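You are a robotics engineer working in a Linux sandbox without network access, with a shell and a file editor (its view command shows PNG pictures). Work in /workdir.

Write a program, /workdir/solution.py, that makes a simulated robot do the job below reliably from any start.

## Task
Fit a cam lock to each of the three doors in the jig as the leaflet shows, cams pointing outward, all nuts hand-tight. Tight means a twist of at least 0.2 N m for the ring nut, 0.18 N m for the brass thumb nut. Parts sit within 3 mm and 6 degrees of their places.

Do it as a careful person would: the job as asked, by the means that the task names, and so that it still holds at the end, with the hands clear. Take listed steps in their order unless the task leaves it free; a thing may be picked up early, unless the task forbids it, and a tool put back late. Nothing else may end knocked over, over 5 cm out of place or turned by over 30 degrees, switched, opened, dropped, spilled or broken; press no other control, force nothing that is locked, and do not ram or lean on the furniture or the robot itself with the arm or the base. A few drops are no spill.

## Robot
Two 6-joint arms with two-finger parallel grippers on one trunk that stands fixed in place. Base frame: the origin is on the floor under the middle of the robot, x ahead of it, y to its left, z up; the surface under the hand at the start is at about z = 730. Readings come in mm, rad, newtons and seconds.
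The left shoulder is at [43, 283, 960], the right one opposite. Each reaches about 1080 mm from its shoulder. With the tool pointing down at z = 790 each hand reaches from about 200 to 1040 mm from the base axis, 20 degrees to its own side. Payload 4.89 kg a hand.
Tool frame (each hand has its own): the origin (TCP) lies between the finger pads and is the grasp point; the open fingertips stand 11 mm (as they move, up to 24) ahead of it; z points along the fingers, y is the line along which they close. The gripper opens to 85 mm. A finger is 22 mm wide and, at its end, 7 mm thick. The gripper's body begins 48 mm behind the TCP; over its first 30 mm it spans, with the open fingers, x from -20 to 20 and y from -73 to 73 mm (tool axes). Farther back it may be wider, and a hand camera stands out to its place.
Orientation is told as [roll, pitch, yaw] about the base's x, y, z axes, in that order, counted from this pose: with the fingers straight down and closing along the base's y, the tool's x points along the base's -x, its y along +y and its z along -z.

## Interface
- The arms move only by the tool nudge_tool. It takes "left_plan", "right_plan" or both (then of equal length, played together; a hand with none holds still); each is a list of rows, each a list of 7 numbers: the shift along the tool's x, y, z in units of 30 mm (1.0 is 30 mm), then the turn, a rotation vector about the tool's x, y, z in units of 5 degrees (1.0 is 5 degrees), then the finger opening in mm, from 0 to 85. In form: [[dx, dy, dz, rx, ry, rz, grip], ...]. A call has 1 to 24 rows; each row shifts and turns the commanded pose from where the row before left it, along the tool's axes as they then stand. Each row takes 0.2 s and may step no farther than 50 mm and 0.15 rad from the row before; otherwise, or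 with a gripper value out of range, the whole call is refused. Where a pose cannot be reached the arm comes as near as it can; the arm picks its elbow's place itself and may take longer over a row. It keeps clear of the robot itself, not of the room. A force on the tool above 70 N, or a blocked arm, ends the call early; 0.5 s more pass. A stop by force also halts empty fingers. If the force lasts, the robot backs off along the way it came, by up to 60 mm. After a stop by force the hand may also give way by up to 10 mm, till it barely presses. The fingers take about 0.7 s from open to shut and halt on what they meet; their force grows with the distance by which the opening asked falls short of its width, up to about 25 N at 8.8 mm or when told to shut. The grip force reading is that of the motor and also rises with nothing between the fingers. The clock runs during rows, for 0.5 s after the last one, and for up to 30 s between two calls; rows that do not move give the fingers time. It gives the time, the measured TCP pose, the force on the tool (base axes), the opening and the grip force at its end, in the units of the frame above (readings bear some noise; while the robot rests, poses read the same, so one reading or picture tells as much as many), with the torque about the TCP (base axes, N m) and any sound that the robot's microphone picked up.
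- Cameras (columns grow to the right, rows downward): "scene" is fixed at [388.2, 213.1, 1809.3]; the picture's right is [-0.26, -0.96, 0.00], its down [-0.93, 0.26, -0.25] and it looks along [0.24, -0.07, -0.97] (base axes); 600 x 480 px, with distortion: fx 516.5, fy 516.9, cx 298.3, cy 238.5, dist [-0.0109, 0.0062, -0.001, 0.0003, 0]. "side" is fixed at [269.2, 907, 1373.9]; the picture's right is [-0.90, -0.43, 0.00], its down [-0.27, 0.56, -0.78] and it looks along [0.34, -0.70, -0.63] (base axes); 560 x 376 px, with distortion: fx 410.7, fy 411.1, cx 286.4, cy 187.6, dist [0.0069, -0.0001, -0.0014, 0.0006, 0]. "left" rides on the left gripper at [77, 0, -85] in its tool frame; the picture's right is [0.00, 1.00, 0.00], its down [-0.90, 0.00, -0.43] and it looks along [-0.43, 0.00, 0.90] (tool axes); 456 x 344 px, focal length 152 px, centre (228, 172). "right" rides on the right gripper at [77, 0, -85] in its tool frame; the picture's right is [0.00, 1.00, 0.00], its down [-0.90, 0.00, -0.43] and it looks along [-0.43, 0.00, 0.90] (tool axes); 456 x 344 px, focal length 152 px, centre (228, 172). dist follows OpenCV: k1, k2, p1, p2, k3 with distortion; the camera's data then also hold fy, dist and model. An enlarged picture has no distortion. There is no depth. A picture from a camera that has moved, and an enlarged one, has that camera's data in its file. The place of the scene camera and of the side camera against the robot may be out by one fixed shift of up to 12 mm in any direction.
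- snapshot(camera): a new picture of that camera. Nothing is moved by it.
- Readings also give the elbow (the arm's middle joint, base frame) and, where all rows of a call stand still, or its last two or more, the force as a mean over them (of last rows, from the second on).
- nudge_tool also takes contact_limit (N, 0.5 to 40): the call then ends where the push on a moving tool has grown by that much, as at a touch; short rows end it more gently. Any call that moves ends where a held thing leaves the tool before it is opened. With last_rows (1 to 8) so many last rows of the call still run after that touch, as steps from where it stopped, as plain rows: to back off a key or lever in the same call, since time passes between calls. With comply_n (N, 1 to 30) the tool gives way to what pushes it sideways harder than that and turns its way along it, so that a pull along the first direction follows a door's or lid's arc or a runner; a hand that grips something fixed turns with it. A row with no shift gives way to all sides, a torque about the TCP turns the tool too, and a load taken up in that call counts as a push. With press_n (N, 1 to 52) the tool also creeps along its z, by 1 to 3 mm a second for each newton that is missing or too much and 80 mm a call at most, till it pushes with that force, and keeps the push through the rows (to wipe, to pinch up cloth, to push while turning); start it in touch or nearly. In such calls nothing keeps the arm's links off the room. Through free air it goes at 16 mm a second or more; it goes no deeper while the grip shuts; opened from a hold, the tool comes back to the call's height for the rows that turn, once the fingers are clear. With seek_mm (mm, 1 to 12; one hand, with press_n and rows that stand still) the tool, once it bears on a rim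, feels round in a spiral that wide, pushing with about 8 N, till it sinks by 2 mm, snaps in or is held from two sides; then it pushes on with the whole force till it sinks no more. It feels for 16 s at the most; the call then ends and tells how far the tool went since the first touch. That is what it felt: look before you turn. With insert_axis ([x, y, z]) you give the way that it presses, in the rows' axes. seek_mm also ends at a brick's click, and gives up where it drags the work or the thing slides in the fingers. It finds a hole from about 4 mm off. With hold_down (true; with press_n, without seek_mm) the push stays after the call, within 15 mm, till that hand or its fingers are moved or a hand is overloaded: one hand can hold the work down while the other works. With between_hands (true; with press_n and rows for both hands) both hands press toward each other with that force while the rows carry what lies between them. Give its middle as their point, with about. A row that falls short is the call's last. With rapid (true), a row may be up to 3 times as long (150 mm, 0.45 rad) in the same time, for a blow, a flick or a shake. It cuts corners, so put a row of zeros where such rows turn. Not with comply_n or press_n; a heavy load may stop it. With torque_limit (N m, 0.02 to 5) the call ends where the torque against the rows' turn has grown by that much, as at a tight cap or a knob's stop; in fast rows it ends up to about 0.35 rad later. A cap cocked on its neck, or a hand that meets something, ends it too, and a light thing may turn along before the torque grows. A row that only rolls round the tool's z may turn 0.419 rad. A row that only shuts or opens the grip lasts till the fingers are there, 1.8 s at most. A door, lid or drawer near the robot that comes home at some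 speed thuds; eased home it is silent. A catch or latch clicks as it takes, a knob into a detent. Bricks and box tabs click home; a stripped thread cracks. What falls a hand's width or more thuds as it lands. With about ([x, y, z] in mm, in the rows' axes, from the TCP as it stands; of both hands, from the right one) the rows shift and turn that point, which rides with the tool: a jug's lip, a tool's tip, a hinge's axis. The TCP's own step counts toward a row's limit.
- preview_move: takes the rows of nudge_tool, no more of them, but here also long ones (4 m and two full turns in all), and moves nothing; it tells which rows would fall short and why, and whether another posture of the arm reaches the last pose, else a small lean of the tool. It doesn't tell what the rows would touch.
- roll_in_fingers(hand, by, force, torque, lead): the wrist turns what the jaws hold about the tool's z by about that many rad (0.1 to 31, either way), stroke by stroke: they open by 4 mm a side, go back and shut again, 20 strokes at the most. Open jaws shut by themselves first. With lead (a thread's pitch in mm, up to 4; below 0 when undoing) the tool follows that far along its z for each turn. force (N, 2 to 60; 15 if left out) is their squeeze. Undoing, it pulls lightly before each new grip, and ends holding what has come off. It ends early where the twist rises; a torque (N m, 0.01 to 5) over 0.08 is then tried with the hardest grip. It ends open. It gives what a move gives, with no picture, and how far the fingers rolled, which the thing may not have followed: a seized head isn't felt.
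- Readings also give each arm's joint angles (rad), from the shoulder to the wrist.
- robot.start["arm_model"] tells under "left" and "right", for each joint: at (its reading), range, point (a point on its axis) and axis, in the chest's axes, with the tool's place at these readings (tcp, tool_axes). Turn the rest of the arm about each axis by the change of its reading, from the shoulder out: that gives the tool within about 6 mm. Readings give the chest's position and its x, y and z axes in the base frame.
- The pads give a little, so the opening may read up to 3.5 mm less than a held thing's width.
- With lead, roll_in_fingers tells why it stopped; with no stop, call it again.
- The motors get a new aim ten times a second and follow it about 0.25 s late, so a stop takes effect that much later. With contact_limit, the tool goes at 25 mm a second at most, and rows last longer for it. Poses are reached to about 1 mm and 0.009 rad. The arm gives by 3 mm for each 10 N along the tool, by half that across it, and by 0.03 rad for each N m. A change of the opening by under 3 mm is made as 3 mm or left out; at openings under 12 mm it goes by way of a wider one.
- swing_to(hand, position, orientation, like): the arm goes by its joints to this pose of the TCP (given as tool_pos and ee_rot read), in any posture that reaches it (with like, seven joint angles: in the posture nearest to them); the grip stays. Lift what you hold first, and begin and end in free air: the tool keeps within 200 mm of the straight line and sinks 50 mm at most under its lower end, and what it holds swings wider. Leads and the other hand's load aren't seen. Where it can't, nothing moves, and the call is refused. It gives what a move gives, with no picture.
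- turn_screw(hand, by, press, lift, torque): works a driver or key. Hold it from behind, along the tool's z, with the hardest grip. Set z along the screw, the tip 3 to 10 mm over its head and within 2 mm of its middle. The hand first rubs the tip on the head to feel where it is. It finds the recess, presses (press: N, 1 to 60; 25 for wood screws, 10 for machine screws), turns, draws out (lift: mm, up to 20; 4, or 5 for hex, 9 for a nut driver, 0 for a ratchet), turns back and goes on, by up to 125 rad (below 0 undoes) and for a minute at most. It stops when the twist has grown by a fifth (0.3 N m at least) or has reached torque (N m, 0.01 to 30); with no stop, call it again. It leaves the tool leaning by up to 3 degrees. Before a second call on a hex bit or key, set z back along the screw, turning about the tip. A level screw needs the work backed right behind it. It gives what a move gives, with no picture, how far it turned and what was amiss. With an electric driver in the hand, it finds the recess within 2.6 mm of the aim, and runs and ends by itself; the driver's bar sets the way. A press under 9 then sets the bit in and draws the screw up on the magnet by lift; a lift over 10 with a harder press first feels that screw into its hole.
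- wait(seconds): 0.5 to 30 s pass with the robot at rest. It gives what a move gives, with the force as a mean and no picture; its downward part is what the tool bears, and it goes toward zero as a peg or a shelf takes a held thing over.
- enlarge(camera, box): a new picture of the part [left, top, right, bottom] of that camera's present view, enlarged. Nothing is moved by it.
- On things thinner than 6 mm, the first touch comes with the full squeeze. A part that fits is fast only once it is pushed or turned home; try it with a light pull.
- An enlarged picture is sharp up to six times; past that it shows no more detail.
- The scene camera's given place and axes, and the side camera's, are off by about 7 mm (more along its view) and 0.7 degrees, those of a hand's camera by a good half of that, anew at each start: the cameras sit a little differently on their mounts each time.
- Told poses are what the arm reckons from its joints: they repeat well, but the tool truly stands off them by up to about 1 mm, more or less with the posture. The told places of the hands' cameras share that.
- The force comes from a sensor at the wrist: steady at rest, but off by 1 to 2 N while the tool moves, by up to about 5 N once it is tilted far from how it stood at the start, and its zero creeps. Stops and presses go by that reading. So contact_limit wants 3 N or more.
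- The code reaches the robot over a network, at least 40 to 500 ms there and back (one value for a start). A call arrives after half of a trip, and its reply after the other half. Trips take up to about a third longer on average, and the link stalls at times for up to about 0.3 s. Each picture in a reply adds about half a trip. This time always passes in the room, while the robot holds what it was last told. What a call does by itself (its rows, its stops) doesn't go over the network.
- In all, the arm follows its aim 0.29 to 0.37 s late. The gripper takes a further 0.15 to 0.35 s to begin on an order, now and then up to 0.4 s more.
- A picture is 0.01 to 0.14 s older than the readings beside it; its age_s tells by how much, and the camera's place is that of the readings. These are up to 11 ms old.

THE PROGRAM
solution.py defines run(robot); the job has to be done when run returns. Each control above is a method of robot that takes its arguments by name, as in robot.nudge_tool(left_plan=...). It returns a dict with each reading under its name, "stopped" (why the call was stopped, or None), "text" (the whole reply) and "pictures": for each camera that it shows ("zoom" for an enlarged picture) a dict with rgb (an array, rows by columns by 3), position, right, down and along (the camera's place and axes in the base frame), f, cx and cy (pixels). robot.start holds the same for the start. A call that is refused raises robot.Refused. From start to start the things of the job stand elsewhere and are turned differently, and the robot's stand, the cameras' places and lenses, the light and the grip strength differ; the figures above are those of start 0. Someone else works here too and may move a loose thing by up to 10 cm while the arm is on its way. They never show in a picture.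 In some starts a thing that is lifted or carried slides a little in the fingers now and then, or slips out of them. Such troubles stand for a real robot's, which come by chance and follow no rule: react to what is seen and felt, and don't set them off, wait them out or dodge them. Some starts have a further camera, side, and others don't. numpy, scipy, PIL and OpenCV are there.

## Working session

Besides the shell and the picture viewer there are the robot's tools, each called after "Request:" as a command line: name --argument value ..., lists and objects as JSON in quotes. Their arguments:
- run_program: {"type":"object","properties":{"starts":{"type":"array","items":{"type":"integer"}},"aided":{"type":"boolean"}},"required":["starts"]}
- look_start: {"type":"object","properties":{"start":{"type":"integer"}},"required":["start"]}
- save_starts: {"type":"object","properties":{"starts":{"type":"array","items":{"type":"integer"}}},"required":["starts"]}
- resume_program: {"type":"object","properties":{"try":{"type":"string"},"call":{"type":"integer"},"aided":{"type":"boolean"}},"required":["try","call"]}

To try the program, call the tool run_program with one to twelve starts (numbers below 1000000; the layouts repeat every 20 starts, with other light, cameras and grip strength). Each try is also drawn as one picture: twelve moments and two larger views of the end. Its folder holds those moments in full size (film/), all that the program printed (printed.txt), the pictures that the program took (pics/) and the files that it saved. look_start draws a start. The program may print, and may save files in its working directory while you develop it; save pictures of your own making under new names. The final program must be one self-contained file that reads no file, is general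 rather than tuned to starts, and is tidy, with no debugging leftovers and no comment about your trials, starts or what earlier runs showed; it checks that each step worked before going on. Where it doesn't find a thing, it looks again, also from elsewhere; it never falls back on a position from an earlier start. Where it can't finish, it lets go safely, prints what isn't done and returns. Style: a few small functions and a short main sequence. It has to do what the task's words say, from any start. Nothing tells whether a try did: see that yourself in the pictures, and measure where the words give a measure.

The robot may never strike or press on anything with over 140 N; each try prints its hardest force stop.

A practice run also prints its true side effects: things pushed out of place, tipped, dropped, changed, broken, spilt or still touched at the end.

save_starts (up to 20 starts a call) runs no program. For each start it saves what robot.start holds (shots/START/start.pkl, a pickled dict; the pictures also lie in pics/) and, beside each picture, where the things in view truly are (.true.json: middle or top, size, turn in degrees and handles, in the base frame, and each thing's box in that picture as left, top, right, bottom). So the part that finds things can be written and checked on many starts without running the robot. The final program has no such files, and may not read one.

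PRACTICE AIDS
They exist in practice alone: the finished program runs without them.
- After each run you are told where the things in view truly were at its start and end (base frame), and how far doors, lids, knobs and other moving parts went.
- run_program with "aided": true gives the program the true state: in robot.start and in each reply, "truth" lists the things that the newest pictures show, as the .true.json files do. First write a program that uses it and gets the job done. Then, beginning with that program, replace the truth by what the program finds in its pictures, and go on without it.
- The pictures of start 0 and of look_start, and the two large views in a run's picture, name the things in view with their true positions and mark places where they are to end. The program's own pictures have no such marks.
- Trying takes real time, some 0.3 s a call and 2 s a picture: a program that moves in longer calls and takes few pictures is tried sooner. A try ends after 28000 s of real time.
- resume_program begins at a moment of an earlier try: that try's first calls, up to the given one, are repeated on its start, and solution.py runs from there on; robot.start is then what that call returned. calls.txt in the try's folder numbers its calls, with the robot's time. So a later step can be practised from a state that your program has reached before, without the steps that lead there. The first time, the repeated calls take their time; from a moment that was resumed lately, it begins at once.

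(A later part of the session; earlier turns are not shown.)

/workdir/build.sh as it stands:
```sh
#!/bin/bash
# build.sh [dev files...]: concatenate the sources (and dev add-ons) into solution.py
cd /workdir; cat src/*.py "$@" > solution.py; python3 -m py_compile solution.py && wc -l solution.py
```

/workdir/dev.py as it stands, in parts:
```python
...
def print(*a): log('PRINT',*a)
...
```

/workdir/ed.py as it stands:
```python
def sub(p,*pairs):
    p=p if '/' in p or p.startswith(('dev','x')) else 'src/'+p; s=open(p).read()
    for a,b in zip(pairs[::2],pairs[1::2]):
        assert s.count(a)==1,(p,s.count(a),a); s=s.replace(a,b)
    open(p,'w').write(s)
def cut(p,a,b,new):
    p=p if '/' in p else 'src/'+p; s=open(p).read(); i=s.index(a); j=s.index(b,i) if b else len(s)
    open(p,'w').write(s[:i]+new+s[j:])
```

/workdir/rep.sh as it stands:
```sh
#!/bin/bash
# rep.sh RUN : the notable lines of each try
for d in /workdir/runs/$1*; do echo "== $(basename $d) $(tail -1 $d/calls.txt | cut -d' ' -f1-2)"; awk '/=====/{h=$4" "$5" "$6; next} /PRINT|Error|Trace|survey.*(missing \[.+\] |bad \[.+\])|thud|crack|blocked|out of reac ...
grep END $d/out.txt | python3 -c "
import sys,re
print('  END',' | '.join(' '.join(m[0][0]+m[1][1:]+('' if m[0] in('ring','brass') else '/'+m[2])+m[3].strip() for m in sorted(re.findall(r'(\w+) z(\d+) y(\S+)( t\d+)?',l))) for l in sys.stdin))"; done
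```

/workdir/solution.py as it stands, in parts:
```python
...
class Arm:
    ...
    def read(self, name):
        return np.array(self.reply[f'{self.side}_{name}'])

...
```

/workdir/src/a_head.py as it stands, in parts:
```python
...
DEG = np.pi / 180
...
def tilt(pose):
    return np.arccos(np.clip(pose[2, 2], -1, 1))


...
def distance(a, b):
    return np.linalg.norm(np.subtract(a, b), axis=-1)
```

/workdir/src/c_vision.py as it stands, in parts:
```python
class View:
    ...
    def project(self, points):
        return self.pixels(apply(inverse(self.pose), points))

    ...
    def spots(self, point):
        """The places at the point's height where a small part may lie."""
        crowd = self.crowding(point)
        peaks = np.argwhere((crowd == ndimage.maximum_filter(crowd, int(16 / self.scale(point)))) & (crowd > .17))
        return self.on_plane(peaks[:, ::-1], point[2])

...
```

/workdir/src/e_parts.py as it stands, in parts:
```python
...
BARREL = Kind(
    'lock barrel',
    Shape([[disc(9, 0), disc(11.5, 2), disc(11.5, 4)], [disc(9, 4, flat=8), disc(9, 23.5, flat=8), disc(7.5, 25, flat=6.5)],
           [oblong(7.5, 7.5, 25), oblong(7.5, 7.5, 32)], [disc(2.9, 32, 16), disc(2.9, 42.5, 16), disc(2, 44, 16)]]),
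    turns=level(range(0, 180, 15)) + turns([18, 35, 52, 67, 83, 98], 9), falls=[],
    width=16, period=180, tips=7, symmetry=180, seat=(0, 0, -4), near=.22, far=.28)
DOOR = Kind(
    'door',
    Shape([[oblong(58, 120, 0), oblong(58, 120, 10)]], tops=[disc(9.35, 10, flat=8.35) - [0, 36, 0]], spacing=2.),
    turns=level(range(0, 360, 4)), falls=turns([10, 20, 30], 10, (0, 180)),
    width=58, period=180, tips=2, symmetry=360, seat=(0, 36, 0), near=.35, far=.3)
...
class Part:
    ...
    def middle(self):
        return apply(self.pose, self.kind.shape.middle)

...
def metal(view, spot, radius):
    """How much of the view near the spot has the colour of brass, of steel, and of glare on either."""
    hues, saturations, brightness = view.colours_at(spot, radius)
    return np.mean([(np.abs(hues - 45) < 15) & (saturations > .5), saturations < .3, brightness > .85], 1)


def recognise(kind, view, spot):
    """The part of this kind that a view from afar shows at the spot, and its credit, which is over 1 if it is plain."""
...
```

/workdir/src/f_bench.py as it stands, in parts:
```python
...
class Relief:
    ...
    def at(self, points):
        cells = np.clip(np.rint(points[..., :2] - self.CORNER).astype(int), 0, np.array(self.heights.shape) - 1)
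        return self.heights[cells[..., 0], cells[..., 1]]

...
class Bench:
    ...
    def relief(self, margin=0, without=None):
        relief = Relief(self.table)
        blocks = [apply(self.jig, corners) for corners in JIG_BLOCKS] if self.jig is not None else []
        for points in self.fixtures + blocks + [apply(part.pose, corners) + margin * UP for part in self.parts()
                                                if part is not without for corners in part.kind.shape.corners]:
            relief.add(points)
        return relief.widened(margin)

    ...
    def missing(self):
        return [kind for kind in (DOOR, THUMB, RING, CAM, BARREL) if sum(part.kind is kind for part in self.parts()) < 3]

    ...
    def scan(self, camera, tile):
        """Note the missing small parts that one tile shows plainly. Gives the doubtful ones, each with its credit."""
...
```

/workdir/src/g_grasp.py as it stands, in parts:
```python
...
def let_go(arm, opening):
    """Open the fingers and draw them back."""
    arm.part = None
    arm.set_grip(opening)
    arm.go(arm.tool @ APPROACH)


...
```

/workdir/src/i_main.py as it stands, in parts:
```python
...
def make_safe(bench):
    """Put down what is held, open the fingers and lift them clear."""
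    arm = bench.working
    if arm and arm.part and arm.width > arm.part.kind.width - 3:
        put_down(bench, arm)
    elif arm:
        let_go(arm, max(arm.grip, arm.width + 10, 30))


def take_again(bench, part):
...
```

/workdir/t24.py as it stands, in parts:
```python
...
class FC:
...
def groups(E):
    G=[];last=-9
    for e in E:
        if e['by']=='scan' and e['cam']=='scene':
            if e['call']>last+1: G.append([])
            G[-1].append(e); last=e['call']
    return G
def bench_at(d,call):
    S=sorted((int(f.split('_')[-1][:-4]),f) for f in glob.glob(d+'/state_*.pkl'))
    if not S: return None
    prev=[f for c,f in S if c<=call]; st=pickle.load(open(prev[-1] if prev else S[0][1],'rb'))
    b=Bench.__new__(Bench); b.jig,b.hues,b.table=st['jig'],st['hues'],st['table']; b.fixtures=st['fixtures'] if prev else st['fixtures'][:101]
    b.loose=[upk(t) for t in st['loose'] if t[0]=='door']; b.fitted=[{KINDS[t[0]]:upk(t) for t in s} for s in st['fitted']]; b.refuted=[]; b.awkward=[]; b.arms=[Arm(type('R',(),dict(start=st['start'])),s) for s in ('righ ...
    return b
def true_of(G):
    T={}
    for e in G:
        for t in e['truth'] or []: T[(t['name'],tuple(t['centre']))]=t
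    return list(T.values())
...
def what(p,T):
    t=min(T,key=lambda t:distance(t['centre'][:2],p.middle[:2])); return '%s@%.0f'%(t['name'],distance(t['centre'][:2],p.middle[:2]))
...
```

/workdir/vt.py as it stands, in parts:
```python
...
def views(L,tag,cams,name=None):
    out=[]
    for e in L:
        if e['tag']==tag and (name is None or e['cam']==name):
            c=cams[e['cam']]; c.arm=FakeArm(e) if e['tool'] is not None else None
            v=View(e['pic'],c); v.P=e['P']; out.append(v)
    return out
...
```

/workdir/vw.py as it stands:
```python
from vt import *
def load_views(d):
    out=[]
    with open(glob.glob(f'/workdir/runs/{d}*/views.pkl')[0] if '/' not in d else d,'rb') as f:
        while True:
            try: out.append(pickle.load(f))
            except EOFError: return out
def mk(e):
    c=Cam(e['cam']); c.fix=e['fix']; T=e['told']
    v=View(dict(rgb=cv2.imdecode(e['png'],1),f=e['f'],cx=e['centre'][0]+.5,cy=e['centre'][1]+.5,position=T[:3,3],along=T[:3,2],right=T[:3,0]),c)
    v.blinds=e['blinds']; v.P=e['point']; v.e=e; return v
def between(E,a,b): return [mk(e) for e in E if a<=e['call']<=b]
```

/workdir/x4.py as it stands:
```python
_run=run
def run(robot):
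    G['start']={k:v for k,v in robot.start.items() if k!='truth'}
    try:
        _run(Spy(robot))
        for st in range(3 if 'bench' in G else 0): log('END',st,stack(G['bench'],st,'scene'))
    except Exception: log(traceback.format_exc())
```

```bash
cd /workdir && python3 - <<'E'
from ed import *
sub('i_main.py','''    elif arm:
        let_go(arm, max(arm.grip, arm.width + 10, 30))
''','''    elif arm:
        with contextlib.suppress(Failed):       # the arm may be at the end of its reach
            let_go(arm, max(arm.grip, arm.width + 10, 30))
''')
E
export OMP_NUM_THREADS=1; (python3 t24.py 0 > tmp/s0.txt 2>&1 &  python3 t24.py 1 > tmp/s1.txt 2>&1; wait); cat tmp/s0.txt tmp/s1.txt | wc -l; cat tmp/s0.txt tmp/s1.txt | grep -v "BAD \[\] miss \[\]" | cut -c1-250
```

```text
105
023_start114 40 tiles 4/4 7s BAD [] miss ['lock barrel'] ['l0.84', 'l0.74']
023_start118 1441 tiles 6/6 2s BAD [] miss ['thumb nut'] ['t1.47', 't1.05']
029_start127 700 tiles 32/32 13s BAD [] miss ['ring nut'] ['r1.91*', 'r1.91*', 'r1.91*', 'r0.85', 'r0.84', 'r0.64', 'r0.62']
022_start109 649 tiles 51/51 19s BAD [] miss ['ring nut'] ['r1.63*', 'r1.62*', 'r0.73', 'r0.72', 'r0.72', 'r0.71', 'r0.70', 'r0.70']
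022_start109 1610 tiles 42/42 10s BAD [] miss ['thumb nut'] ['t1.54', 't1.47', 't1.47', 't1.45', 't1.44', 't1.42*', 't1.40*', 't1.39*']
022_start109 1828 tiles 42/42 9s BAD [] miss ['thumb nut'] ['t1.57*', 't1.54', 't1.54', 't1.54', 't1.46', 't1.43', 't1.43', 't1.32']
023_start115 40 tiles 6/6 11s BAD [] miss ['ring nut'] ['r0.92*', 'r0.92*']
023_start115 457 tiles 6/6 7s BAD [] miss ['ring nut'] ['r0.95*', 'r0.95*']
023_start119 608 tiles 21/21 9s BAD [] miss ['ring nut'] ['r1.59*', 'r1.54*', 'r0.82', 'r0.81', 'r0.81', 'r0.80', 'r0.77', 'r0.74']
029_start126 41 tiles 8/32 8s BAD ['lock barrel [ 750. -174.] t3=lock barrel@18'] miss [] []
029_start126 275 tiles 8/32 7s BAD ['lock barrel [ 750. -174.] t3=lock barrel@18'] miss [] []
029_start132 41 tiles 32/32 21s BAD [] miss ['lock barrel'] ['l1.01', 'l1.01', 'l0.98', 'l0.96', 'l0.96', 'l0.92', 'l0.92', 'l0.91']
```

```bash
cd /workdir && awk '$1<=110' runs/029_start132/out.txt | grep -E "locate|survey" | cut -c1-150; cat > t41.py <<'E'
from t24 import *
d='runs/029_start132'
E=load_views(d+'/views.pkl'); G=groups(E)[0]
b=bench_at(d,G[0]['call']); T=true_of(G)
ims=[]
for name,P in (('a',[746,-82,738]),('b',[610,-367,739])):
    e=min(G,key=lambda e:distance(e['point'],P)); v=mk(e); px=v.project(np.array([P],float))[0].astype(int)
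    im=cv2.copyMakeBorder(v.rgb,100,100,100,100,0)[px[1]:px[1]+200,px[0]:px[0]+200]
    ims.append(cv2.resize(im,None,fx=2.5,fy=2.5,interpolation=cv2.INTER_CUBIC))
    sp=[s for s in v.spots(e['point']) if distance(s[:2],P[:2])<35]
    for s in sp:
        p,c=recognise(BARREL,v,s); print(name,s.round(),round(c,2),p and p.middle.round(),p and round(tilt(p.pose)/DEG), metal(v,s,10), b.relief(8).at(s)-b.table)
cv2.imwrite('tmp/a.png',np.hstack(ims)[...,::-1])
D=[]
for e in G:
    if set(b.missing())-{DOOR}: D+=b.scan(FC(mk(e)),e['point'])
print([(p.kind.name,p.middle.round(),what(p,T)) for p in b.loose if p.kind is BARREL])
for c,p in sorted(D,key=lambda f:-f[0])[:12]: print(round(c,2),p.kind.name,p.middle.round(),round(tilt(p.pose)/DEG),what(p,T))
E
OMP_NUM_THREADS=1 python3 t41.py
```

```text
78 111 locate lock barrel NONE [0.12]
85 125 locate lock barrel NONE [0.11]
91 134 locate lock barrel [ 609.7 -367.4  739.6] t97.5 y6.4 | true d[ 0.3  0.4 -0.6] y-172.0 t98 [0.29]
92 134 survey 15 missing [] bad []
99 142 locate lock barrel [ 711.1 -191.6  759.5] t0.1 y71.8 | true d[-0.1 -0.4  0.5] y71.0 t0 [0.5]
a [745. -83. 745.] 1.07 [744. -84. 745.] 100 [0. 1. 0.] 1.6850713109306525e-06
b [ 606. -352.  745.] 0.98 [ 611. -356.  745.] 18 [0.   1.   0.02] 1.6850713109306525e-06
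[('lock barrel', array([ 711., -192.,  760.]), 'lock barrel@0'), ('lock barrel', array([744., -84., 747.]), 'lock barrel@3')]
1.01 lock barrel [674. 287. 768.] 87 yellow pigeonhole door@61
1.01 lock barrel [ 805. -124.  814.] 97 lock barrel@73
0.98 lock barrel [ 613. -353.  762.] 18 lock barrel@14
0.96 lock barrel [670. 343. 747.] 101 yellow pigeonhole door@62
0.96 lock barrel [670. 343. 747.] 101 yellow pigeonhole door@62
0.92 lock barrel [681. 373. 769.] 86 red pigeonhole door@62
0.92 lock barrel [672. 272. 756.] 68 yellow pigeonhole door@66
0.91 lock barrel [682. 390. 765.] 103 red pigeonhole door@58
0.91 lock barrel [690. 498. 761.] 35 blue pigeonhole door@60
0.91 lock barrel [803. -59. 813.] 98 lock barrel@62
0.84 lock barrel [679. 443. 756.] 67 blue pigeonhole door@64
0.83 lock barrel [679. 443. 756.] 67 blue pigeonhole door@64
```

```bash
cd /workdir && ./build.sh dev.py x4.py && python3 -c "import ast;ast.parse(open('solution.py').read())"
```

```text
1647 solution.py
```

Request:
run_program --starts '[137,138,139,140,141,142,143,144,146,149,155,156]' --aided true

```text
start 137: the program ran to its end; ended at 2151 s after 983 calls; force stops 0; side effects: none; picture: runs/030_start137/film.png
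truly, at the start (base frame, mm): door jig middle [610.0, 166.0, 742.0], turned -2.0 degrees; lock barrel middle [722.0, 55.0, 738.0], turned 76.0 degrees; red pigeonhole door middle [638.0, 549.0, 752.0], turned -93.0 degrees; lock cam middle [696.0, -18.0, 749.0], turned -90.0 degrees; lock barrel middle [757.0, -80.0, 760.0], turned -90.0 degrees; yellow pigeonhole door middle [634.0, 461.0, 752.0], turned -93.0 degrees; lock cam middle [696.0, -80.0, 749.0], turned -90.0 degrees; lock barrel middle [766.0, -220.0, 739.0], turned 7.0 degrees; blue pigeonhole door middle [643.0, 637.0, 752.0], turned -93.0 degrees; lock cam middle [696.0, -142.0, 749.0], turned -90.0 degrees; ring nut middle [554.0, 52.0, 734.0], turned -178.0 degrees; brass thumb nut middle [556.0, -60.0, 744.0], turned -160.0 degrees; ring nut middle [627.0, -80.0, 742.0], turned -90.0 degrees; brass thumb nut middle [578.0, -111.0, 744.0], turned -69.0 degrees; ring nut middle [774.0, -33.0, 742.0], turned 110.0 degrees; brass thumb nut middle [548.0, -171.0, 744.0], turned -3.0 degrees
truly, at the end (base frame, mm): door jig middle [610.0, 166.0, 742.0], turned -2.0 degrees; lock barrel middle [509.0, 133.0, 768.0], turned -4.0 degrees; red pigeonhole door middle [510.0, 169.0, 756.0], turned -2.0 degrees; lock cam middle [708.0, 113.0, 775.0], turned -2.0 degrees; lock barrel middle [709.0, 126.0, 768.0], turned -2.0 degrees; yellow pigeonhole door middle [610.0, 166.0, 756.0], turned -2.0 degrees; lock cam middle [608.0, 117.0, 775.0], turned -3.0 degrees; lock barrel middle [609.0, 131.0, 768.0], turned -3.0 degrees; blue pigeonhole door middle [710.0, 163.0, 756.0], turned -2.0 degrees; lock cam middle [507.0, 119.0, 775.0], turned -4.0 degrees; ring nut middle [709.0, 126.0, 765.0], turned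 -125.0 degrees; brass thumb nut middle [709.0, 126.0, 785.0], turned -93.0 degrees; ring nut middle [609.0, 131.0, 765.0], turned -5.0 degrees; brass thumb nut middle [609.0, 131.0, 785.0], turned -3.0 degrees; ring nut middle [509.0, 133.0, 765.0], turned -127.0 degrees; brass thumb nut middle [509.0, 133.0, 785.0], turned 52.0 degrees

start 138: the program ran to its end; ended at 1863 s after 1014 calls; force stops 0; side effects: none; picture: runs/030_start138/film.png
truly, at the start (base frame, mm): door jig middle [633.0, 163.0, 742.0], turned -9.0 degrees; lock barrel middle [757.0, -118.0, 760.0], turned -90.0 degrees; red pigeonhole door middle [666.0, 438.0, 752.0], turned -73.0 degrees; lock cam middle [696.0, -118.0, 749.0], turned -90.0 degrees; lock barrel middle [757.0, -180.0, 760.0], turned -90.0 degrees; yellow pigeonhole door middle [692.0, 353.0, 752.0], turned -73.0 degrees; lock cam middle [696.0, -180.0, 749.0], turned -90.0 degrees; lock barrel middle [824.0, -280.0, 738.0], turned 164.0 degrees; blue pigeonhole door middle [641.0, 522.0, 752.0], turned -73.0 degrees; lock cam middle [696.0, -242.0, 749.0], turned -90.0 degrees; ring nut middle [631.0, -60.0, 734.0], turned -27.0 degrees; brass thumb nut middle [689.0, -42.0, 736.0], turned 177.0 degrees; ring nut middle [627.0, -180.0, 742.0], turned -90.0 degrees; brass thumb nut middle [567.0, -166.0, 744.0], turned -171.0 degrees; ring nut middle [704.0, -286.0, 740.0], turned 177.0 degrees; brass thumb nut middle [617.0, -262.0, 744.0], turned -64.0 degrees
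truly, at the end (base frame, mm): door jig middle [633.0, 163.0, 742.0], turned -9.0 degrees; lock barrel middle [627.0, 127.0, 768.0], turned -10.0 degrees; red pigeonhole door middle [534.0, 178.0, 756.0], turned -10.0 degrees; lock cam middle [526.0, 129.0, 775.0], turned -10.0 degrees; lock barrel middle [727.0, 112.0, 768.0], turned -9.0 degrees; yellow pigeonhole door middle [633.0, 163.0, 756.0], turned -10.0 degrees; lock cam middle [625.0, 114.0, 775.0], turned -10.0 degrees; lock barrel middle [528.0, 143.0, 768.0], turned -10.0 degrees; blue pigeonhole door middle [732.0, 148.0, 756.0], turned -9.0 degrees; lock cam middle [724.0, 99.0, 775.0], turned -10.0 degrees; ring nut middle [727.0, 112.0, 765.0], turned 61.0 degrees; brass thumb nut middle [528.0, 143.0, 785.0], turned -112.0 degrees; ring nut middle [627.0, 127.0, 765.0], turned 2.0 degrees; brass thumb nut middle [727.0, 112.0, 785.0], turned -102.0 degrees; ring nut middle [528.0, 143.0, 765.0], turned 166.0 degrees; brass thumb nut middle [627.0, 127.0, 785.0], turned 8.0 degrees

start 139: the program ran to its end; ended at 1825 s after 925 calls; force stops 0; side effects: none; picture: runs/030_start139/film.png
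truly, at the start (base frame, mm): door jig middle [717.0, 160.0, 742.0], turned -90.0 degrees; lock barrel middle [811.0, -72.0, 760.0], turned -89.0 degrees; red pigeonhole door middle [701.0, 480.0, 752.0], turned -87.0 degrees; lock cam middle [750.0, -73.0, 749.0], turned -89.0 degrees; lock barrel middle [725.0, -6.0, 748.0], turned -61.0 degrees; yellow pigeonhole door middle [706.0, 392.0, 752.0], turned -87.0 degrees; lock cam middle [751.0, -135.0, 749.0], turned -89.0 degrees; lock barrel middle [774.0, -269.0, 738.0], turned 106.0 degrees; blue pigeonhole door middle [696.0, 567.0, 752.0], turned -87.0 degrees; lock cam middle [753.0, -197.0, 749.0], turned -89.0 degrees; ring nut middle [681.0, -75.0, 742.0], turned -89.0 degrees; brass thumb nut middle [610.0, -58.0, 744.0], turned 104.0 degrees; ring nut middle [682.0, -137.0, 742.0], turned -89.0 degrees; brass thumb nut middle [627.0, -138.0, 744.0], turned -89.0 degrees; ring nut middle [805.0, -193.0, 742.0], turned 178.0 degrees; brass thumb nut middle [651.0, -194.0, 744.0], turned -115.0 degrees
truly, at the end (base frame, mm): door jig middle [717.0, 160.0, 742.0], turned -90.0 degrees; lock barrel middle [682.0, 161.0, 768.0], turned -91.0 degrees; red pigeonhole door middle [717.0, 260.0, 756.0], turned -91.0 degrees; lock cam middle [668.0, 261.0, 775.0], turned -92.0 degrees; lock barrel middle [682.0, 260.0, 768.0], turned -91.0 degrees; yellow pigeonhole door middle [717.0, 160.0, 756.0], turned -91.0 degrees; lock cam middle [668.0, 61.0, 775.0], turned -93.0 degrees; lock barrel middle [682.0, 61.0, 768.0], turned 88.0 degrees; blue pigeonhole door middle [718.0, 60.0, 756.0], turned -91.0 degrees; lock cam middle [667.0, 160.0, 775.0], turned -90.0 degrees; ring nut middle [682.0, 260.0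, 765.0], turned 12.0 degrees; brass thumb nut middle [682.0, 260.0, 785.0], turned 144.0 degrees; ring nut middle [682.0, 161.0, 765.0], turned -4.0 degrees; brass thumb nut middle [682.0, 161.0, 785.0], turned -24.0 degrees; ring nut middle [682.0, 61.0, 765.0], turned -141.0 degrees; brass thumb nut middle [682.0, 61.0, 785.0], turned -47.0 degrees

start 140: the program ran to its end; ended at 2205 s after 1093 calls; force stops 7, the hardest at 95 N; side effects: lock thumb0 is still touched; lock cam1 is still touched; picture: runs/030_start140/film.png
truly, at the start (base frame, mm): door jig middle [613.0, 162.0, 742.0], turned 9.0 degrees; lock barrel middle [698.0, 67.0, 738.0], turned -79.0 degrees; red pigeonhole door middle [638.0, 521.0, 752.0], turned -103.0 degrees; lock cam middle [696.0, -18.0, 749.0], turned -90.0 degrees; lock barrel middle [760.0, 2.0, 760.0], turned 132.0 degrees; yellow pigeonhole door middle [618.0, 436.0, 752.0], turned -103.0 degrees; lock cam middle [696.0, -80.0, 749.0], turned -90.0 degrees; lock barrel middle [780.0, -84.0, 760.0], turned 34.0 degrees; blue pigeonhole door middle [657.0, 607.0, 752.0], turned -103.0 degrees; lock cam middle [696.0, -142.0, 749.0], turned -90.0 degrees; ring nut middle [568.0, -92.0, 742.0], turned -70.0 degrees; brass thumb nut middle [572.0, -18.0, 744.0], turned -90.0 degrees; ring nut middle [627.0, -80.0, 742.0], turned -90.0 degrees; brass thumb nut middle [564.0, 30.0, 738.0], turned 11.0 degrees; ring nut middle [627.0, -142.0, 742.0], turned -90.0 degrees; brass thumb nut middle [572.0, -142.0, 744.0], turned -90.0 degrees
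truly, at the end (base frame, mm): door jig middle [613.0, 162.0, 742.0], turned 9.0 degrees; lock barrel middle [529.0, 79.0, 772.0], turned -162.0 degrees; red pigeonhole door middle [517.0, 113.0, 759.0], turned 18.0 degrees; lock cam middle [719.0, 129.0, 775.0], turned 8.0 degrees; lock barrel middle [423.0, 59.0, 752.0], turned -145.0 degrees; yellow pigeonhole door middle [401.0, 89.0, 740.0], turned 35.0 degrees; lock cam middle [431.0, 48.0, 759.0], turned 35.0 degrees; lock barrel middle [717.0, 143.0, 768.0], turned -172.0 degrees; blue pigeonhole door middle [712.0, 179.0, 756.0], turned 8.0 degrees; lock cam middle [533.0, 66.0, 778.0], turned 18.0 degrees; ring nut middle [717.0, 143.0, 765.0], turned 7.0 degrees; brass thumb nut middle [423.0, 59.0, 769.0], turned -4.0 degrees; ring nut middle [423.0, 59.0, 748.0], turned 76.0 degrees; brass thumb nut middle [717.0, 143.0, 785.0], turned 130.0 degrees; ring nut middle [529.0, 79.0, 769.0], turned -3.0 degrees; brass thumb nut middle [572.0, -142.0, 744.0], turned -90.0 degrees

start 141: the program ran to its end; ended at 3272 s after 2152 calls; force stops 0; side effects: none; picture: runs/030_start141/film.png
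truly, at the start (base frame, mm): door jig middle [629.0, 195.0, 742.0], turned -178.0 degrees; lock barrel middle [757.0, -68.0, 760.0], turned -90.0 degrees; red pigeonhole door middle [646.0, 497.0, 752.0], turned -94.0 degrees; lock cam middle [696.0, -68.0, 749.0], turned -90.0 degrees; lock barrel middle [745.0, -122.0, 760.0], turned 95.0 degrees; yellow pigeonhole door middle [641.0, 409.0, 752.0], turned -94.0 degrees; lock cam middle [696.0, -130.0, 749.0], turned -90.0 degrees; lock barrel middle [817.0, -250.0, 739.0], turned -132.0 degrees; blue pigeonhole door middle [652.0, 585.0, 752.0], turned -94.0 degrees; lock cam middle [696.0, -192.0, 749.0], turned -90.0 degrees; ring nut middle [647.0, -24.0, 740.0], turned 6.0 degrees; brass thumb nut middle [704.0, -21.0, 738.0], turned -32.0 degrees; ring nut middle [627.0, -130.0, 742.0], turned -90.0 degrees; brass thumb nut middle [563.0, -154.0, 744.0], turned 88.0 degrees; ring nut middle [617.0, -234.0, 741.0], turned -58.0 degrees; brass thumb nut middle [534.0, -204.0, 740.0], turned 79.0 degrees
truly, at the end (base frame, mm): door jig middle [629.0, 195.0, 742.0], turned -178.0 degrees; lock barrel middle [728.0, 233.0, 768.0], turned 2.0 degrees; red pigeonhole door middle [729.0, 197.0, 756.0], turned -179.0 degrees; lock cam middle [728.0, 247.0, 775.0], turned -179.0 degrees; lock barrel middle [626.0, 235.0, 771.0], turned 71.0 degrees; yellow pigeonhole door middle [642.0, 201.0, 760.0], turned -153.0 degrees; lock cam middle [640.0, 231.0, 777.0], turned 73.0 degrees; lock barrel middle [529.0, 229.0, 768.0], turned -178.0 degrees; blue pigeonhole door middle [529.0, 193.0, 756.0], turned -179.0 degrees; lock cam middle [528.0, 243.0, 775.0], turned -178.0 degrees; ring nut middle [626.0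, 234.0, 768.0], turned 143.0 degrees; brass thumb nut middle [627.0, 236.0, 788.0], turned -43.0 degrees; ring nut middle [728.0, 233.0, 765.0], turned -43.0 degrees; brass thumb nut middle [728.0, 233.0, 785.0], turned 160.0 degrees; ring nut middle [529.0, 229.0, 765.0], turned 58.0 degrees; brass thumb nut middle [620.0, 59.0, 736.0], turned 153.0 degrees

start 142: the program ran to its end; ended at 1775 s after 942 calls; force stops 0; side effects: none; picture: runs/030_start142/film.png
truly, at the start (base frame, mm): door jig middle [667.0, 210.0, 742.0], turned -90.0 degrees; lock barrel middle [759.0, -35.0, 760.0], turned -141.0 degrees; red pigeonhole door middle [668.0, 541.0, 752.0], turned -78.0 degrees; lock cam middle [696.0, -18.0, 749.0], turned -90.0 degrees; lock barrel middle [757.0, -80.0, 760.0], turned -90.0 degrees; yellow pigeonhole door middle [687.0, 455.0, 752.0], turned -78.0 degrees; lock cam middle [696.0, -80.0, 749.0], turned -90.0 degrees; lock barrel middle [601.0, -221.0, 739.0], turned -6.0 degrees; blue pigeonhole door middle [650.0, 627.0, 752.0], turned -78.0 degrees; lock cam middle [696.0, -142.0, 749.0], turned -90.0 degrees; ring nut middle [722.0, 24.0, 741.0], turned 94.0 degrees; brass thumb nut middle [630.0, 5.0, 744.0], turned -52.0 degrees; ring nut middle [599.0, -126.0, 742.0], turned 47.0 degrees; brass thumb nut middle [572.0, -80.0, 744.0], turned -90.0 degrees; ring nut middle [779.0, -184.0, 740.0], turned -103.0 degrees; brass thumb nut middle [535.0, -173.0, 740.0], turned -153.0 degrees
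truly, at the end (base frame, mm): door jig middle [667.0, 210.0, 742.0], turned -90.0 degrees; lock barrel middle [632.0, 311.0, 768.0], turned -91.0 degrees; red pigeonhole door middle [667.0, 310.0, 756.0], turned -91.0 degrees; lock cam middle [618.0, 311.0, 775.0], turned -91.0 degrees; lock barrel middle [631.0, 211.0, 768.0], turned -91.0 degrees; yellow pigeonhole door middle [667.0, 210.0, 756.0], turned -91.0 degrees; lock cam middle [617.0, 211.0, 775.0], turned -91.0 degrees; lock barrel middle [632.0, 111.0, 768.0], turned -91.0 degrees; blue pigeonhole door middle [667.0, 110.0, 756.0], turned -91.0 degrees; lock cam middle [618.0, 112.0, 775.0], turned -93.0 degrees; ring nut middle [632.0, 111.0, 765.0], turned 101.0 degrees; brass thumb nut middle [632.0, 311.0, 785.0], turned -23.0 degrees; ring nut middle [632.0, 311.0, 765.0], turned 72.0 degrees; brass thumb nut middle [631.0, 211.0, 785.0], turned -34.0 degrees; ring nut middle [631.0, 211.0, 765.0], turned 54.0 degrees; brass thumb nut middle [632.0, 111.0, 785.0], turned -135.0 degrees

start 143: the program ran to its end; ended at 4919 s after 3682 calls; force stops 0; side effects: none; picture: runs/030_start143/film.png
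truly, at the start (base frame, mm): door jig middle [667.0, 160.0, 742.0], turned -90.0 degrees; lock barrel middle [745.0, -66.0, 760.0], turned -89.0 degrees; red pigeonhole door middle [653.0, 494.0, 752.0], turned -98.0 degrees; lock cam middle [684.0, -67.0, 749.0], turned -89.0 degrees; lock barrel middle [662.0, -1.0, 751.0], turned 85.0 degrees; yellow pigeonhole door middle [640.0, 407.0, 752.0], turned -98.0 degrees; lock cam middle [685.0, -129.0, 749.0], turned -89.0 degrees; lock barrel middle [574.0, -266.0, 739.0], turned -176.0 degrees; blue pigeonhole door middle [665.0, 581.0, 752.0], turned -98.0 degrees; lock cam middle [687.0, -191.0, 749.0], turned -89.0 degrees; ring nut middle [615.0, -69.0, 742.0], turned -89.0 degrees; brass thumb nut middle [560.0, -70.0, 744.0], turned -89.0 degrees; ring nut middle [616.0, -131.0, 742.0], turned -89.0 degrees; brass thumb nut middle [561.0, -132.0, 744.0], turned -89.0 degrees; ring nut middle [767.0, -232.0, 740.0], turned -80.0 degrees; brass thumb nut middle [705.0, -237.0, 738.0], turned 120.0 degrees
truly, at the end (base frame, mm): door jig middle [667.0, 160.0, 742.0], turned -90.0 degrees; lock barrel middle [631.0, 260.0, 768.0], turned -90.0 degrees; red pigeonhole door middle [667.0, 260.0, 756.0], turned -91.0 degrees; lock cam middle [684.0, -67.0, 749.0], turned -89.0 degrees; lock barrel middle [631.0, 160.0, 768.0], turned 90.0 degrees; yellow pigeonhole door middle [667.0, 160.0, 756.0], turned -91.0 degrees; lock cam middle [685.0, -129.0, 749.0], turned -89.0 degrees; lock barrel middle [631.0, 61.0, 768.0], turned 90.0 degrees; blue pigeonhole door middle [667.0, 60.0, 756.0], turned -90.0 degrees; lock cam middle [687.0, -191.0, 749.0], turned -89.0 degrees; ring nut middle [631.0, 260.0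, 765.0], turned 70.0 degrees; brass thumb nut middle [560.0, -70.0, 744.0], turned -89.0 degrees; ring nut middle [631.0, 160.0, 765.0], turned -4.0 degrees; brass thumb nut middle [561.0, -132.0, 744.0], turned -89.0 degrees; ring nut middle [767.0, -232.0, 740.0], turned -80.0 degrees; brass thumb nut middle [705.0, -237.0, 738.0], turned 120.0 degrees

start 144: the program ran to its end; ended at 1848 s after 930 calls; force stops 0; side effects: none; picture: runs/030_start144/film.png
truly, at the start (base frame, mm): door jig middle [667.0, 210.0, 742.0], turned -90.0 degrees; lock barrel middle [757.0, -18.0, 760.0], turned -90.0 degrees; red pigeonhole door middle [640.0, 547.0, 752.0], turned -103.0 degrees; lock cam middle [696.0, -18.0, 749.0], turned -90.0 degrees; lock barrel middle [757.0, -80.0, 760.0], turned -90.0 degrees; yellow pigeonhole door middle [621.0, 461.0, 752.0], turned -103.0 degrees; lock cam middle [696.0, -80.0, 749.0], turned -90.0 degrees; lock barrel middle [821.0, -163.0, 739.0], turned -87.0 degrees; blue pigeonhole door middle [660.0, 633.0, 752.0], turned -103.0 degrees; lock cam middle [696.0, -142.0, 749.0], turned -90.0 degrees; ring nut middle [555.0, 63.0, 734.0], turned -109.0 degrees; brass thumb nut middle [611.0, -13.0, 744.0], turned 177.0 degrees; ring nut middle [609.0, -91.0, 742.0], turned -88.0 degrees; brass thumb nut middle [563.0, -68.0, 744.0], turned 14.0 degrees; ring nut middle [588.0, -186.0, 740.0], turned 106.0 degrees; brass thumb nut middle [572.0, -142.0, 744.0], turned -90.0 degrees
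truly, at the end (base frame, mm): door jig middle [667.0, 210.0, 742.0], turned -90.0 degrees; lock barrel middle [630.0, 311.0, 768.0], turned -91.0 degrees; red pigeonhole door middle [666.0, 310.0, 756.0], turned -91.0 degrees; lock cam middle [616.0, 311.0, 775.0], turned -91.0 degrees; lock barrel middle [631.0, 211.0, 768.0], turned -90.0 degrees; yellow pigeonhole door middle [667.0, 210.0, 756.0], turned -91.0 degrees; lock cam middle [617.0, 211.0, 775.0], turned -90.0 degrees; lock barrel middle [631.0, 110.0, 768.0], turned -90.0 degrees; blue pigeonhole door middle [666.0, 110.0, 756.0], turned -91.0 degrees; lock cam middle [617.0, 111.0, 775.0], turned -91.0 degrees; ring nut middle [631.0, 211.0, 765.0], turned -61.0 degrees; brass thumb nut middle [630.0, 311.0, 785.0], turned -105.0 degrees; ring nut middle [630.0, 311.0, 765.0], turned -45.0 degrees; brass thumb nut middle [631.0, 211.0, 785.0], turned 131.0 degrees; ring nut middle [631.0, 110.0, 765.0], turned -121.0 degrees; brass thumb nut middle [631.0, 110.0, 785.0], turned -27.0 degrees

start 146: the program ran to its end; ended at 2241 s after 1112 calls; force stops 0; side effects: none; picture: runs/030_start146/film.png
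truly, at the start (base frame, mm): door jig middle [565.0, 201.0, 742.0], turned 166.0 degrees; lock barrel middle [508.0, -62.0, 760.0], turned 113.0 degrees; red pigeonhole door middle [622.0, 498.0, 752.0], turned -81.0 degrees; lock cam middle [646.0, -68.0, 749.0], turned -90.0 degrees; lock barrel middle [528.0, 13.0, 739.0], turned 176.0 degrees; yellow pigeonhole door middle [636.0, 411.0, 752.0], turned -81.0 degrees; lock cam middle [646.0, -130.0, 749.0], turned -90.0 degrees; lock barrel middle [768.0, -178.0, 738.0], turned -5.0 degrees; blue pigeonhole door middle [607.0, 584.0, 752.0], turned -81.0 degrees; lock cam middle [646.0, -192.0, 749.0], turned -90.0 degrees; ring nut middle [577.0, -68.0, 742.0], turned -90.0 degrees; brass thumb nut middle [504.0, -14.0, 736.0], turned 52.0 degrees; ring nut middle [577.0, -130.0, 742.0], turned -90.0 degrees; brass thumb nut middle [520.0, -116.0, 744.0], turned 84.0 degrees; ring nut middle [675.0, -228.0, 742.0], turned -89.0 degrees; brass thumb nut middle [582.0, -236.0, 741.0], turned -103.0 degrees
truly, at the end (base frame, mm): door jig middle [565.0, 201.0, 742.0], turned 166.0 degrees; lock barrel middle [672.0, 211.0, 768.0], turned 164.0 degrees; red pigeonhole door middle [662.0, 176.0, 756.0], turned 165.0 degrees; lock cam middle [675.0, 224.0, 775.0], turned 165.0 degrees; lock barrel middle [575.0, 236.0, 768.0], turned 166.0 degrees; yellow pigeonhole door middle [565.0, 201.0, 756.0], turned 165.0 degrees; lock cam middle [578.0, 250.0, 775.0], turned 166.0 degrees; lock barrel middle [478.0, 261.0, 768.0], turned -15.0 degrees; blue pigeonhole door middle [468.0, 227.0, 756.0], turned 165.0 degrees; lock cam middle [481.0, 275.0, 775.0], turned 165.0 degrees; ring nut middle [672.0, 211.0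, 765.0], turned -1.0 degrees; brass thumb nut middle [672.0, 211.0, 785.0], turned 165.0 degrees; ring nut middle [575.0, 236.0, 765.0], turned 118.0 degrees; brass thumb nut middle [575.0, 236.0, 785.0], turned 159.0 degrees; ring nut middle [478.0, 261.0, 765.0], turned 70.0 degrees; brass thumb nut middle [478.0, 261.0, 785.0], turned 103.0 degrees

start 149: the program ran to its end; ended at 1890 s after 937 calls; force stops 0; side effects: none; picture: runs/030_start149/film.png
truly, at the start (base frame, mm): door jig middle [674.0, 42.0, 742.0], turned -143.0 degrees; lock barrel middle [798.0, -187.0, 760.0], turned 88.0 degrees; red pigeonhole door middle [663.0, 362.0, 752.0], turned -95.0 degrees; lock cam middle [744.0, -178.0, 749.0], turned -89.0 degrees; lock barrel middle [806.0, -238.0, 760.0], turned -89.0 degrees; yellow pigeonhole door middle [655.0, 274.0, 752.0], turned -95.0 degrees; lock cam middle [745.0, -240.0, 749.0], turned -89.0 degrees; lock barrel middle [875.0, -323.0, 739.0], turned 76.0 degrees; blue pigeonhole door middle [671.0, 450.0, 752.0], turned -95.0 degrees; lock cam middle [746.0, -302.0, 749.0], turned -89.0 degrees; ring nut middle [675.0, -179.0, 742.0], turned -89.0 degrees; brass thumb nut middle [607.0, -176.0, 744.0], turned 34.0 degrees; ring nut middle [676.0, -241.0, 742.0], turned -89.0 degrees; brass thumb nut middle [621.0, -242.0, 744.0], turned -89.0 degrees; ring nut middle [677.0, -303.0, 742.0], turned -89.0 degrees; brass thumb nut middle [622.0, -304.0, 744.0], turned -89.0 degrees
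truly, at the end (base frame, mm): door jig middle [674.0, 42.0, 742.0], turned -143.0 degrees; lock barrel middle [653.0, 72.0, 768.0], turned -145.0 degrees; red pigeonhole door middle [753.0, 103.0, 756.0], turned -144.0 degrees; lock cam middle [565.0, 22.0, 775.0], turned -144.0 degrees; lock barrel middle [732.0, 132.0, 768.0], turned 35.0 degrees; yellow pigeonhole door middle [673.0, 43.0, 756.0], turned -144.0 degrees; lock cam middle [645.0, 84.0, 775.0], turned -145.0 degrees; lock barrel middle [573.0, 11.0, 768.0], turned 36.0 degrees; blue pigeonhole door middle [594.0, -18.0, 756.0], turned -144.0 degrees; lock cam middle [724.0, 143.0, 775.0], turned -145.0 degrees; ring nut middle [732.0, 132.0, 765.0], turned 5.0 degrees; brass thumb nut middle [732.0, 132.0, 785.0], turned 97.0 degrees; ring nut middle [573.0, 11.0, 765.0], turned -30.0 degrees; brass thumb nut middle [653.0, 72.0, 785.0], turned -38.0 degrees; ring nut middle [653.0, 72.0, 765.0], turned -12.0 degrees; brass thumb nut middle [573.0, 11.0, 785.0], turned -87.0 degrees

start 155: the program ran to its end; ended at 1984 s after 979 calls; force stops 0; side effects: none; picture: runs/030_start155/film.png
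truly, at the start (base frame, mm): door jig middle [617.0, 160.0, 742.0], turned -90.0 degrees; lock barrel middle [664.0, -19.0, 739.0], turned -174.0 degrees; red pigeonhole door middle [628.0, 491.0, 752.0], turned -99.0 degrees; lock cam middle [647.0, -80.0, 749.0], turned -93.0 degrees; lock barrel middle [704.0, -145.0, 760.0], turned -93.0 degrees; yellow pigeonhole door middle [614.0, 404.0, 752.0], turned -99.0 degrees; lock cam middle [643.0, -141.0, 749.0], turned -93.0 degrees; lock barrel middle [703.0, -222.0, 760.0], turned -57.0 degrees; blue pigeonhole door middle [643.0, 577.0, 752.0], turned -99.0 degrees; lock cam middle [640.0, -203.0, 749.0], turned -93.0 degrees; ring nut middle [578.0, -76.0, 742.0], turned -93.0 degrees; brass thumb nut middle [523.0, -73.0, 744.0], turned -93.0 degrees; ring nut middle [568.0, -177.0, 742.0], turned -117.0 degrees; brass thumb nut middle [508.0, 3.0, 736.0], turned 37.0 degrees; ring nut middle [484.0, -120.0, 740.0], turned 148.0 degrees; brass thumb nut middle [583.0, -222.0, 744.0], turned 175.0 degrees
truly, at the end (base frame, mm): door jig middle [617.0, 160.0, 742.0], turned -90.0 degrees; lock barrel middle [582.0, 61.0, 768.0], turned -90.0 degrees; red pigeonhole door middle [617.0, 260.0, 756.0], turned -91.0 degrees; lock cam middle [568.0, 261.0, 775.0], turned -91.0 degrees; lock barrel middle [580.0, 161.0, 768.0], turned -91.0 degrees; yellow pigeonhole door middle [616.0, 160.0, 756.0], turned -91.0 degrees; lock cam middle [566.0, 161.0, 775.0], turned -91.0 degrees; lock barrel middle [582.0, 260.0, 768.0], turned -90.0 degrees; blue pigeonhole door middle [617.0, 60.0, 756.0], turned -91.0 degrees; lock cam middle [568.0, 61.0, 775.0], turned -89.0 degrees; ring nut middle [582.0, 260.0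, 765.0], turned -49.0 degrees; brass thumb nut middle [580.0, 161.0, 785.0], turned -28.0 degrees; ring nut middle [580.0, 161.0, 765.0], turned -64.0 degrees; brass thumb nut middle [582.0, 260.0, 785.0], turned 24.0 degrees; ring nut middle [582.0, 61.0, 765.0], turned 177.0 degrees; brass thumb nut middle [582.0, 61.0, 785.0], turned -118.0 degrees

start 156: the program ran to its end; ended at 1690 s after 906 calls; force stops 0; side effects: none; picture: runs/030_start156/film.png
truly, at the start (base frame, mm): door jig middle [561.0, 149.0, 742.0], turned -150.0 degrees; lock barrel middle [707.0, -68.0, 760.0], turned -90.0 degrees; red pigeonhole door middle [583.0, 484.0, 752.0], turned -96.0 degrees; lock cam middle [646.0, -68.0, 749.0], turned -90.0 degrees; lock barrel middle [615.0, 6.0, 739.0], turned -9.0 degrees; yellow pigeonhole door middle [574.0, 396.0, 752.0], turned -96.0 degrees; lock cam middle [646.0, -130.0, 749.0], turned -90.0 degrees; lock barrel middle [482.0, -266.0, 739.0], turned 172.0 degrees; blue pigeonhole door middle [592.0, 571.0, 752.0], turned -96.0 degrees; lock cam middle [646.0, -192.0, 749.0], turned -90.0 degrees; ring nut middle [577.0, -68.0, 742.0], turned -90.0 degrees; brass thumb nut middle [517.0, -57.0, 744.0], turned -156.0 degrees; ring nut middle [577.0, -130.0, 742.0], turned -90.0 degrees; brass thumb nut middle [522.0, -130.0, 744.0], turned -90.0 degrees; ring nut middle [547.0, -183.0, 742.0], turned 24.0 degrees; brass thumb nut middle [741.0, -213.0, 738.0], turned -36.0 degrees
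truly, at the end (base frame, mm): door jig middle [561.0, 149.0, 742.0], turned -150.0 degrees; lock barrel middle [630.0, 231.0, 768.0], turned 29.0 degrees; red pigeonhole door middle [648.0, 199.0, 756.0], turned -151.0 degrees; lock cam middle [623.0, 243.0, 775.0], turned -151.0 degrees; lock barrel middle [543.0, 181.0, 768.0], turned -151.0 degrees; yellow pigeonhole door middle [561.0, 150.0, 756.0], turned -151.0 degrees; lock cam middle [536.0, 194.0, 775.0], turned -151.0 degrees; lock barrel middle [457.0, 130.0, 768.0], turned 28.0 degrees; blue pigeonhole door middle [475.0, 99.0, 756.0], turned -151.0 degrees; lock cam middle [450.0, 142.0, 775.0], turned -151.0 degrees; ring nut middle [630.0, 231.0, 765.0], turned 69.0 degrees; brass thumb nut middle [630.0, 231.0, 785.0], turned -78.0 degrees; ring nut middle [543.0, 181.0, 765.0], turned -1.0 degrees; brass thumb nut middle [543.0, 181.0, 785.0], turned -24.0 degrees; ring nut middle [457.0, 130.0, 765.0], turned 116.0 degrees; brass thumb nut middle [457.0, 130.0, 785.0], turned 47.0 degrees
```

```bash
cd /workdir && ./rep.sh 030 160 12
```

```text
== 030_start137 983 2150.7
[door 2 None] 218 484 the left arm was stopped in row 18 the held thing left the tool.
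[ring nut 0] 528 1137 the ring nut has slid in the fingers.
[thumb nut 0] 980 2149 All three locks are fitted.
  END b68/-2 b85 c75/-2 d56/0 r65 | b68/-1 b85 c75/-1 d56/0 r65 | b68/0 b85 c75/0 d56/0 r65
== 030_start138 1014 1862.6
[door 2 None] 238 390 the lock barrel is not as it was put.
[thumb nut 0] 1011 1862 All three locks are fitted.
  END b68/-1 b85 c75/-1 d56/-1 r65 | b68/-1 b85 c75/-1 d56/-1 r65 | b68/0 b85 c75/-1 d56/0 r65
== 030_start139 925 1824.4
[thumb nut 2] 922 1824 All three locks are fitted.
  END b68/-1 b85 c75/-2 d56/-1 r65 | b68/-1 b85 c75/0 d56/-1 r65 | b68/-2 b85 c75/-3 d56/-1 r65
== 030_start140 1093 2204.6
[lock barrel 0] 124 255 the lock barrel is not where it was seen.
[door 2 None] 274 532 the door has slid in the fingers.
[door 1 None] 352 671 the door has slid in the fingers.
[cam 1 None] 759 1531 the cam is not on its seat.
[thumb nut 0] 999 2060 the thumb nut is not where it was seen.
[thumb nut 0] 1074 2160 the left arm did not get there.
[thumb nut 0] 1076 2164 the left arm was stopped in row 2 the force on the tool passed its limit at 84 N (the readings are from after the stop).
[thumb nut 0] 1077 2167 the left arm was stopped in row 7 the force on the tool passed its limit at 70 N (the readings are from after the stop).
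[thumb nut 0] 1079 2172 the left arm did not get there.
[thumb nut 0] 1080 2175 the left arm was stopped in row 7 the force on the tool passed its limit at 85 N (the readings are from after the stop).
[thumb nut 0] 1082 2180 the left arm did not get there.
[thumb nut 0] 1083 2183 the left arm was stopped in row 6 the force on the tool passed its limit at 70 N (the readings are from after the stop).
  END b72/9t2 d59/9t2 r69t2 |  | b68/-1 b85 c75/-1 d56/-1 r65
== 030_start141 2152 3271.5
[] 54 77 survey 15 missing [] bad ['lock barrel [ 810.  -249.6  746.7] t97.5 y69.1 | true d[ 7.  -0.4 -7.7] y-132.0 t98']
[door 0 None] 191 333 the lock barrel is not as it was put.
[door 1 None] 263 439 the lock barrel is not as it was put.
[thumb nut 1] 880 1630 the thumb nut is not on its seat.
[thumb nut 1] 1111 1915 the thumb nut does not take.
[thumb nut 1] 1300 2137 survey 1 missing ['thumb nut'] bad []
[thumb nut 1] 1355 2236 the thumb nut does not go home.
[thumb nut 1] 1401 2296 the thumb nut does not get tight.
[thumb nut 1] 1443 2347 the thumb nut does not get tight.
[thumb nut 1] 1485 2398 the thumb nut does not get tight.
[thumb nut 1] 1529 2452 the thumb nut does not get tight.
[thumb nut 1] 1763 2745 the thumb nut does not take.
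  END b68/0 b85 c75/-1 d56/-1 r65 | b71/69t6 b88t6 c77/-109t6 d60/25t6 r68t6 | b68/0 c75/0t5 d56/-1 r65
== 030_start142 942 1775.0
[ring nut 0] 289 484 the ring nut is no longer where it was.
[thumb nut 2] 939 1774 All three locks are fitted.
  END b68/-1 b85 c75/-1 d56/-1 r65 | b68/-1 b85 c75/-1 d56/-1 r65 | b68/-1 b85 c75/-3 d56/-1 r65
== 030_start143 3682 4919.4
[] 47 74 survey 15 missing [] bad ['lock barrel [ 569.8 -261.   746.6] t97.6 y3.0 | true d[ 4.2 -5.  -7.6] y-176.0 t98']
[lock barrel 2] 188 318 the lock barrel has slid in the fingers.
[door 0 None] 254 412 the left arm was stopped in row 7 the held thing left the tool.
[door 0 None] 340 506 survey 12 missing [] bad ['door [612.1 735.2 750.5] t1.5 y-20.8 | true d[  52.9 -154.2    1.5] y-98.0 t0']
[door 0 None] 361 535 the door has slid in the fingers.
[door 0 None] 571 798 survey 12 missing [] bad ['ring nut [ 672.3 -178.   753.3] t59.8 y4.7 | true d[-56.3  47.  -11.3] y-89.0 t0']
[door 0 None] 589 827 the door has slid in the fingers.
[door 0 None] 690 930 survey 12 missing [] bad ['cam [747.5  44.9 757.4] t83.4 y158.5 | true d[ -63.5 -111.9   -8.4] y-89.0 t0', 'cam [591.7 287.3 746.2] t84.7 
[ring nut 0] 814 1100 the ring nut has slid in the fingers.
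[ring nut 0] 1048 1392 survey 9 missing [] bad ['cam [729.4  66.1 766.6] t82.8 y28.5 | true d[ -45.4 -133.1  -17.6] y-89.0 t0', 'cam [594.3  62.1 757.5] t88.0 y
[ring nut 2] 1228 1731 the ring nut is not where it was seen.
[ring nut 2] 1466 2061 survey 6 missing ['ring nut'] bad ['cam [729.3  61.8 766.9] t83.3 y31.2 | true d[ -45.3 -128.8  -17.9] y-89.0 t0', 'cam [592.2 288.9 746.
  END b68/0 d56/-1 r65 | b68/0 d56/-1 r65 | b68/0 d56/0
== 030_start144 930 1847.5
[] 46 83 survey 15 missing [] bad ['lock barrel [ 821.5 -156.4  746.7] t98.6 y-119.3 | true d[-0.5 -6.6 -7.7] y-87.0 t98']
[thumb nut 2] 927 1846 All three locks are fitted.
  END b68/-1 b85 c75/-1 d56/-1 r65 | b68/0 b85 c75/0 d56/-1 r65 | b68/0 b85 c75/-1 d56/-1 r65
== 030_start146 1112 2241.0
[door 2 None] 319 598 the door has slid in the fingers.
[ring nut 1] 473 912 the left arm was stopped in row 5 the held thing left the tool.
[ring nut 2] 590 1156 the right arm was stopped in row 15 the held thing left the tool.
[thumb nut 2] 983 1988 the thumb nut has slid in the fingers.
[thumb nut 2] 1109 2240 All three locks are fitted.
  END b68/-2 b85 c75/-1 d56/-1 r65 | b68/0 b85 c75/0 d56/-1 r65t180 | b68/-1 b85 c75/-1 d56/-1 r65
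== 030_start149 937 1889.9
[lock barrel 0] 65 123 the right arm was stopped in row 5 the held thing left the tool.
[thumb nut 2] 934 1889 All three locks are fitted.
  END b68/-2 b85 c75/-2 d56/-1 r65 | b68/-2 b85 c75/-2 d56/-1 r65 | b68/-1 b85 c75/-1 d56/-1 r65
== 030_start155 979 1983.3
[lock barrel 1] 132 240 the lock barrel is no longer where it was.
[thumb nut 2] 973 1972 Stopped: a cam does not point outward. Not done: cam 3
  END b68/0 b85 c75/-1 d56/-1 r65 | b68/-1 b85 c75/-1 d56/-1 r65 | b68/0 b85 c75/1 d56/-1 r65
== 030_start156 906 1689.4
[lock barrel 1] 99 181   > nudge_tool {'contact_limit': 4} ['the left forearm leant on something, up to 81 N', 'hardest press of base, trunk or arm so far: 80 N
[thumb nut 2] 903 1689 All three locks are fitted.
  END b68/-1 b85 c75/-1 d56/-1 r65 | b68/-1 b85 c75/-1 d56/-1 r65 | b68/-2 b85 c75/-1 d56/-1 r65
```

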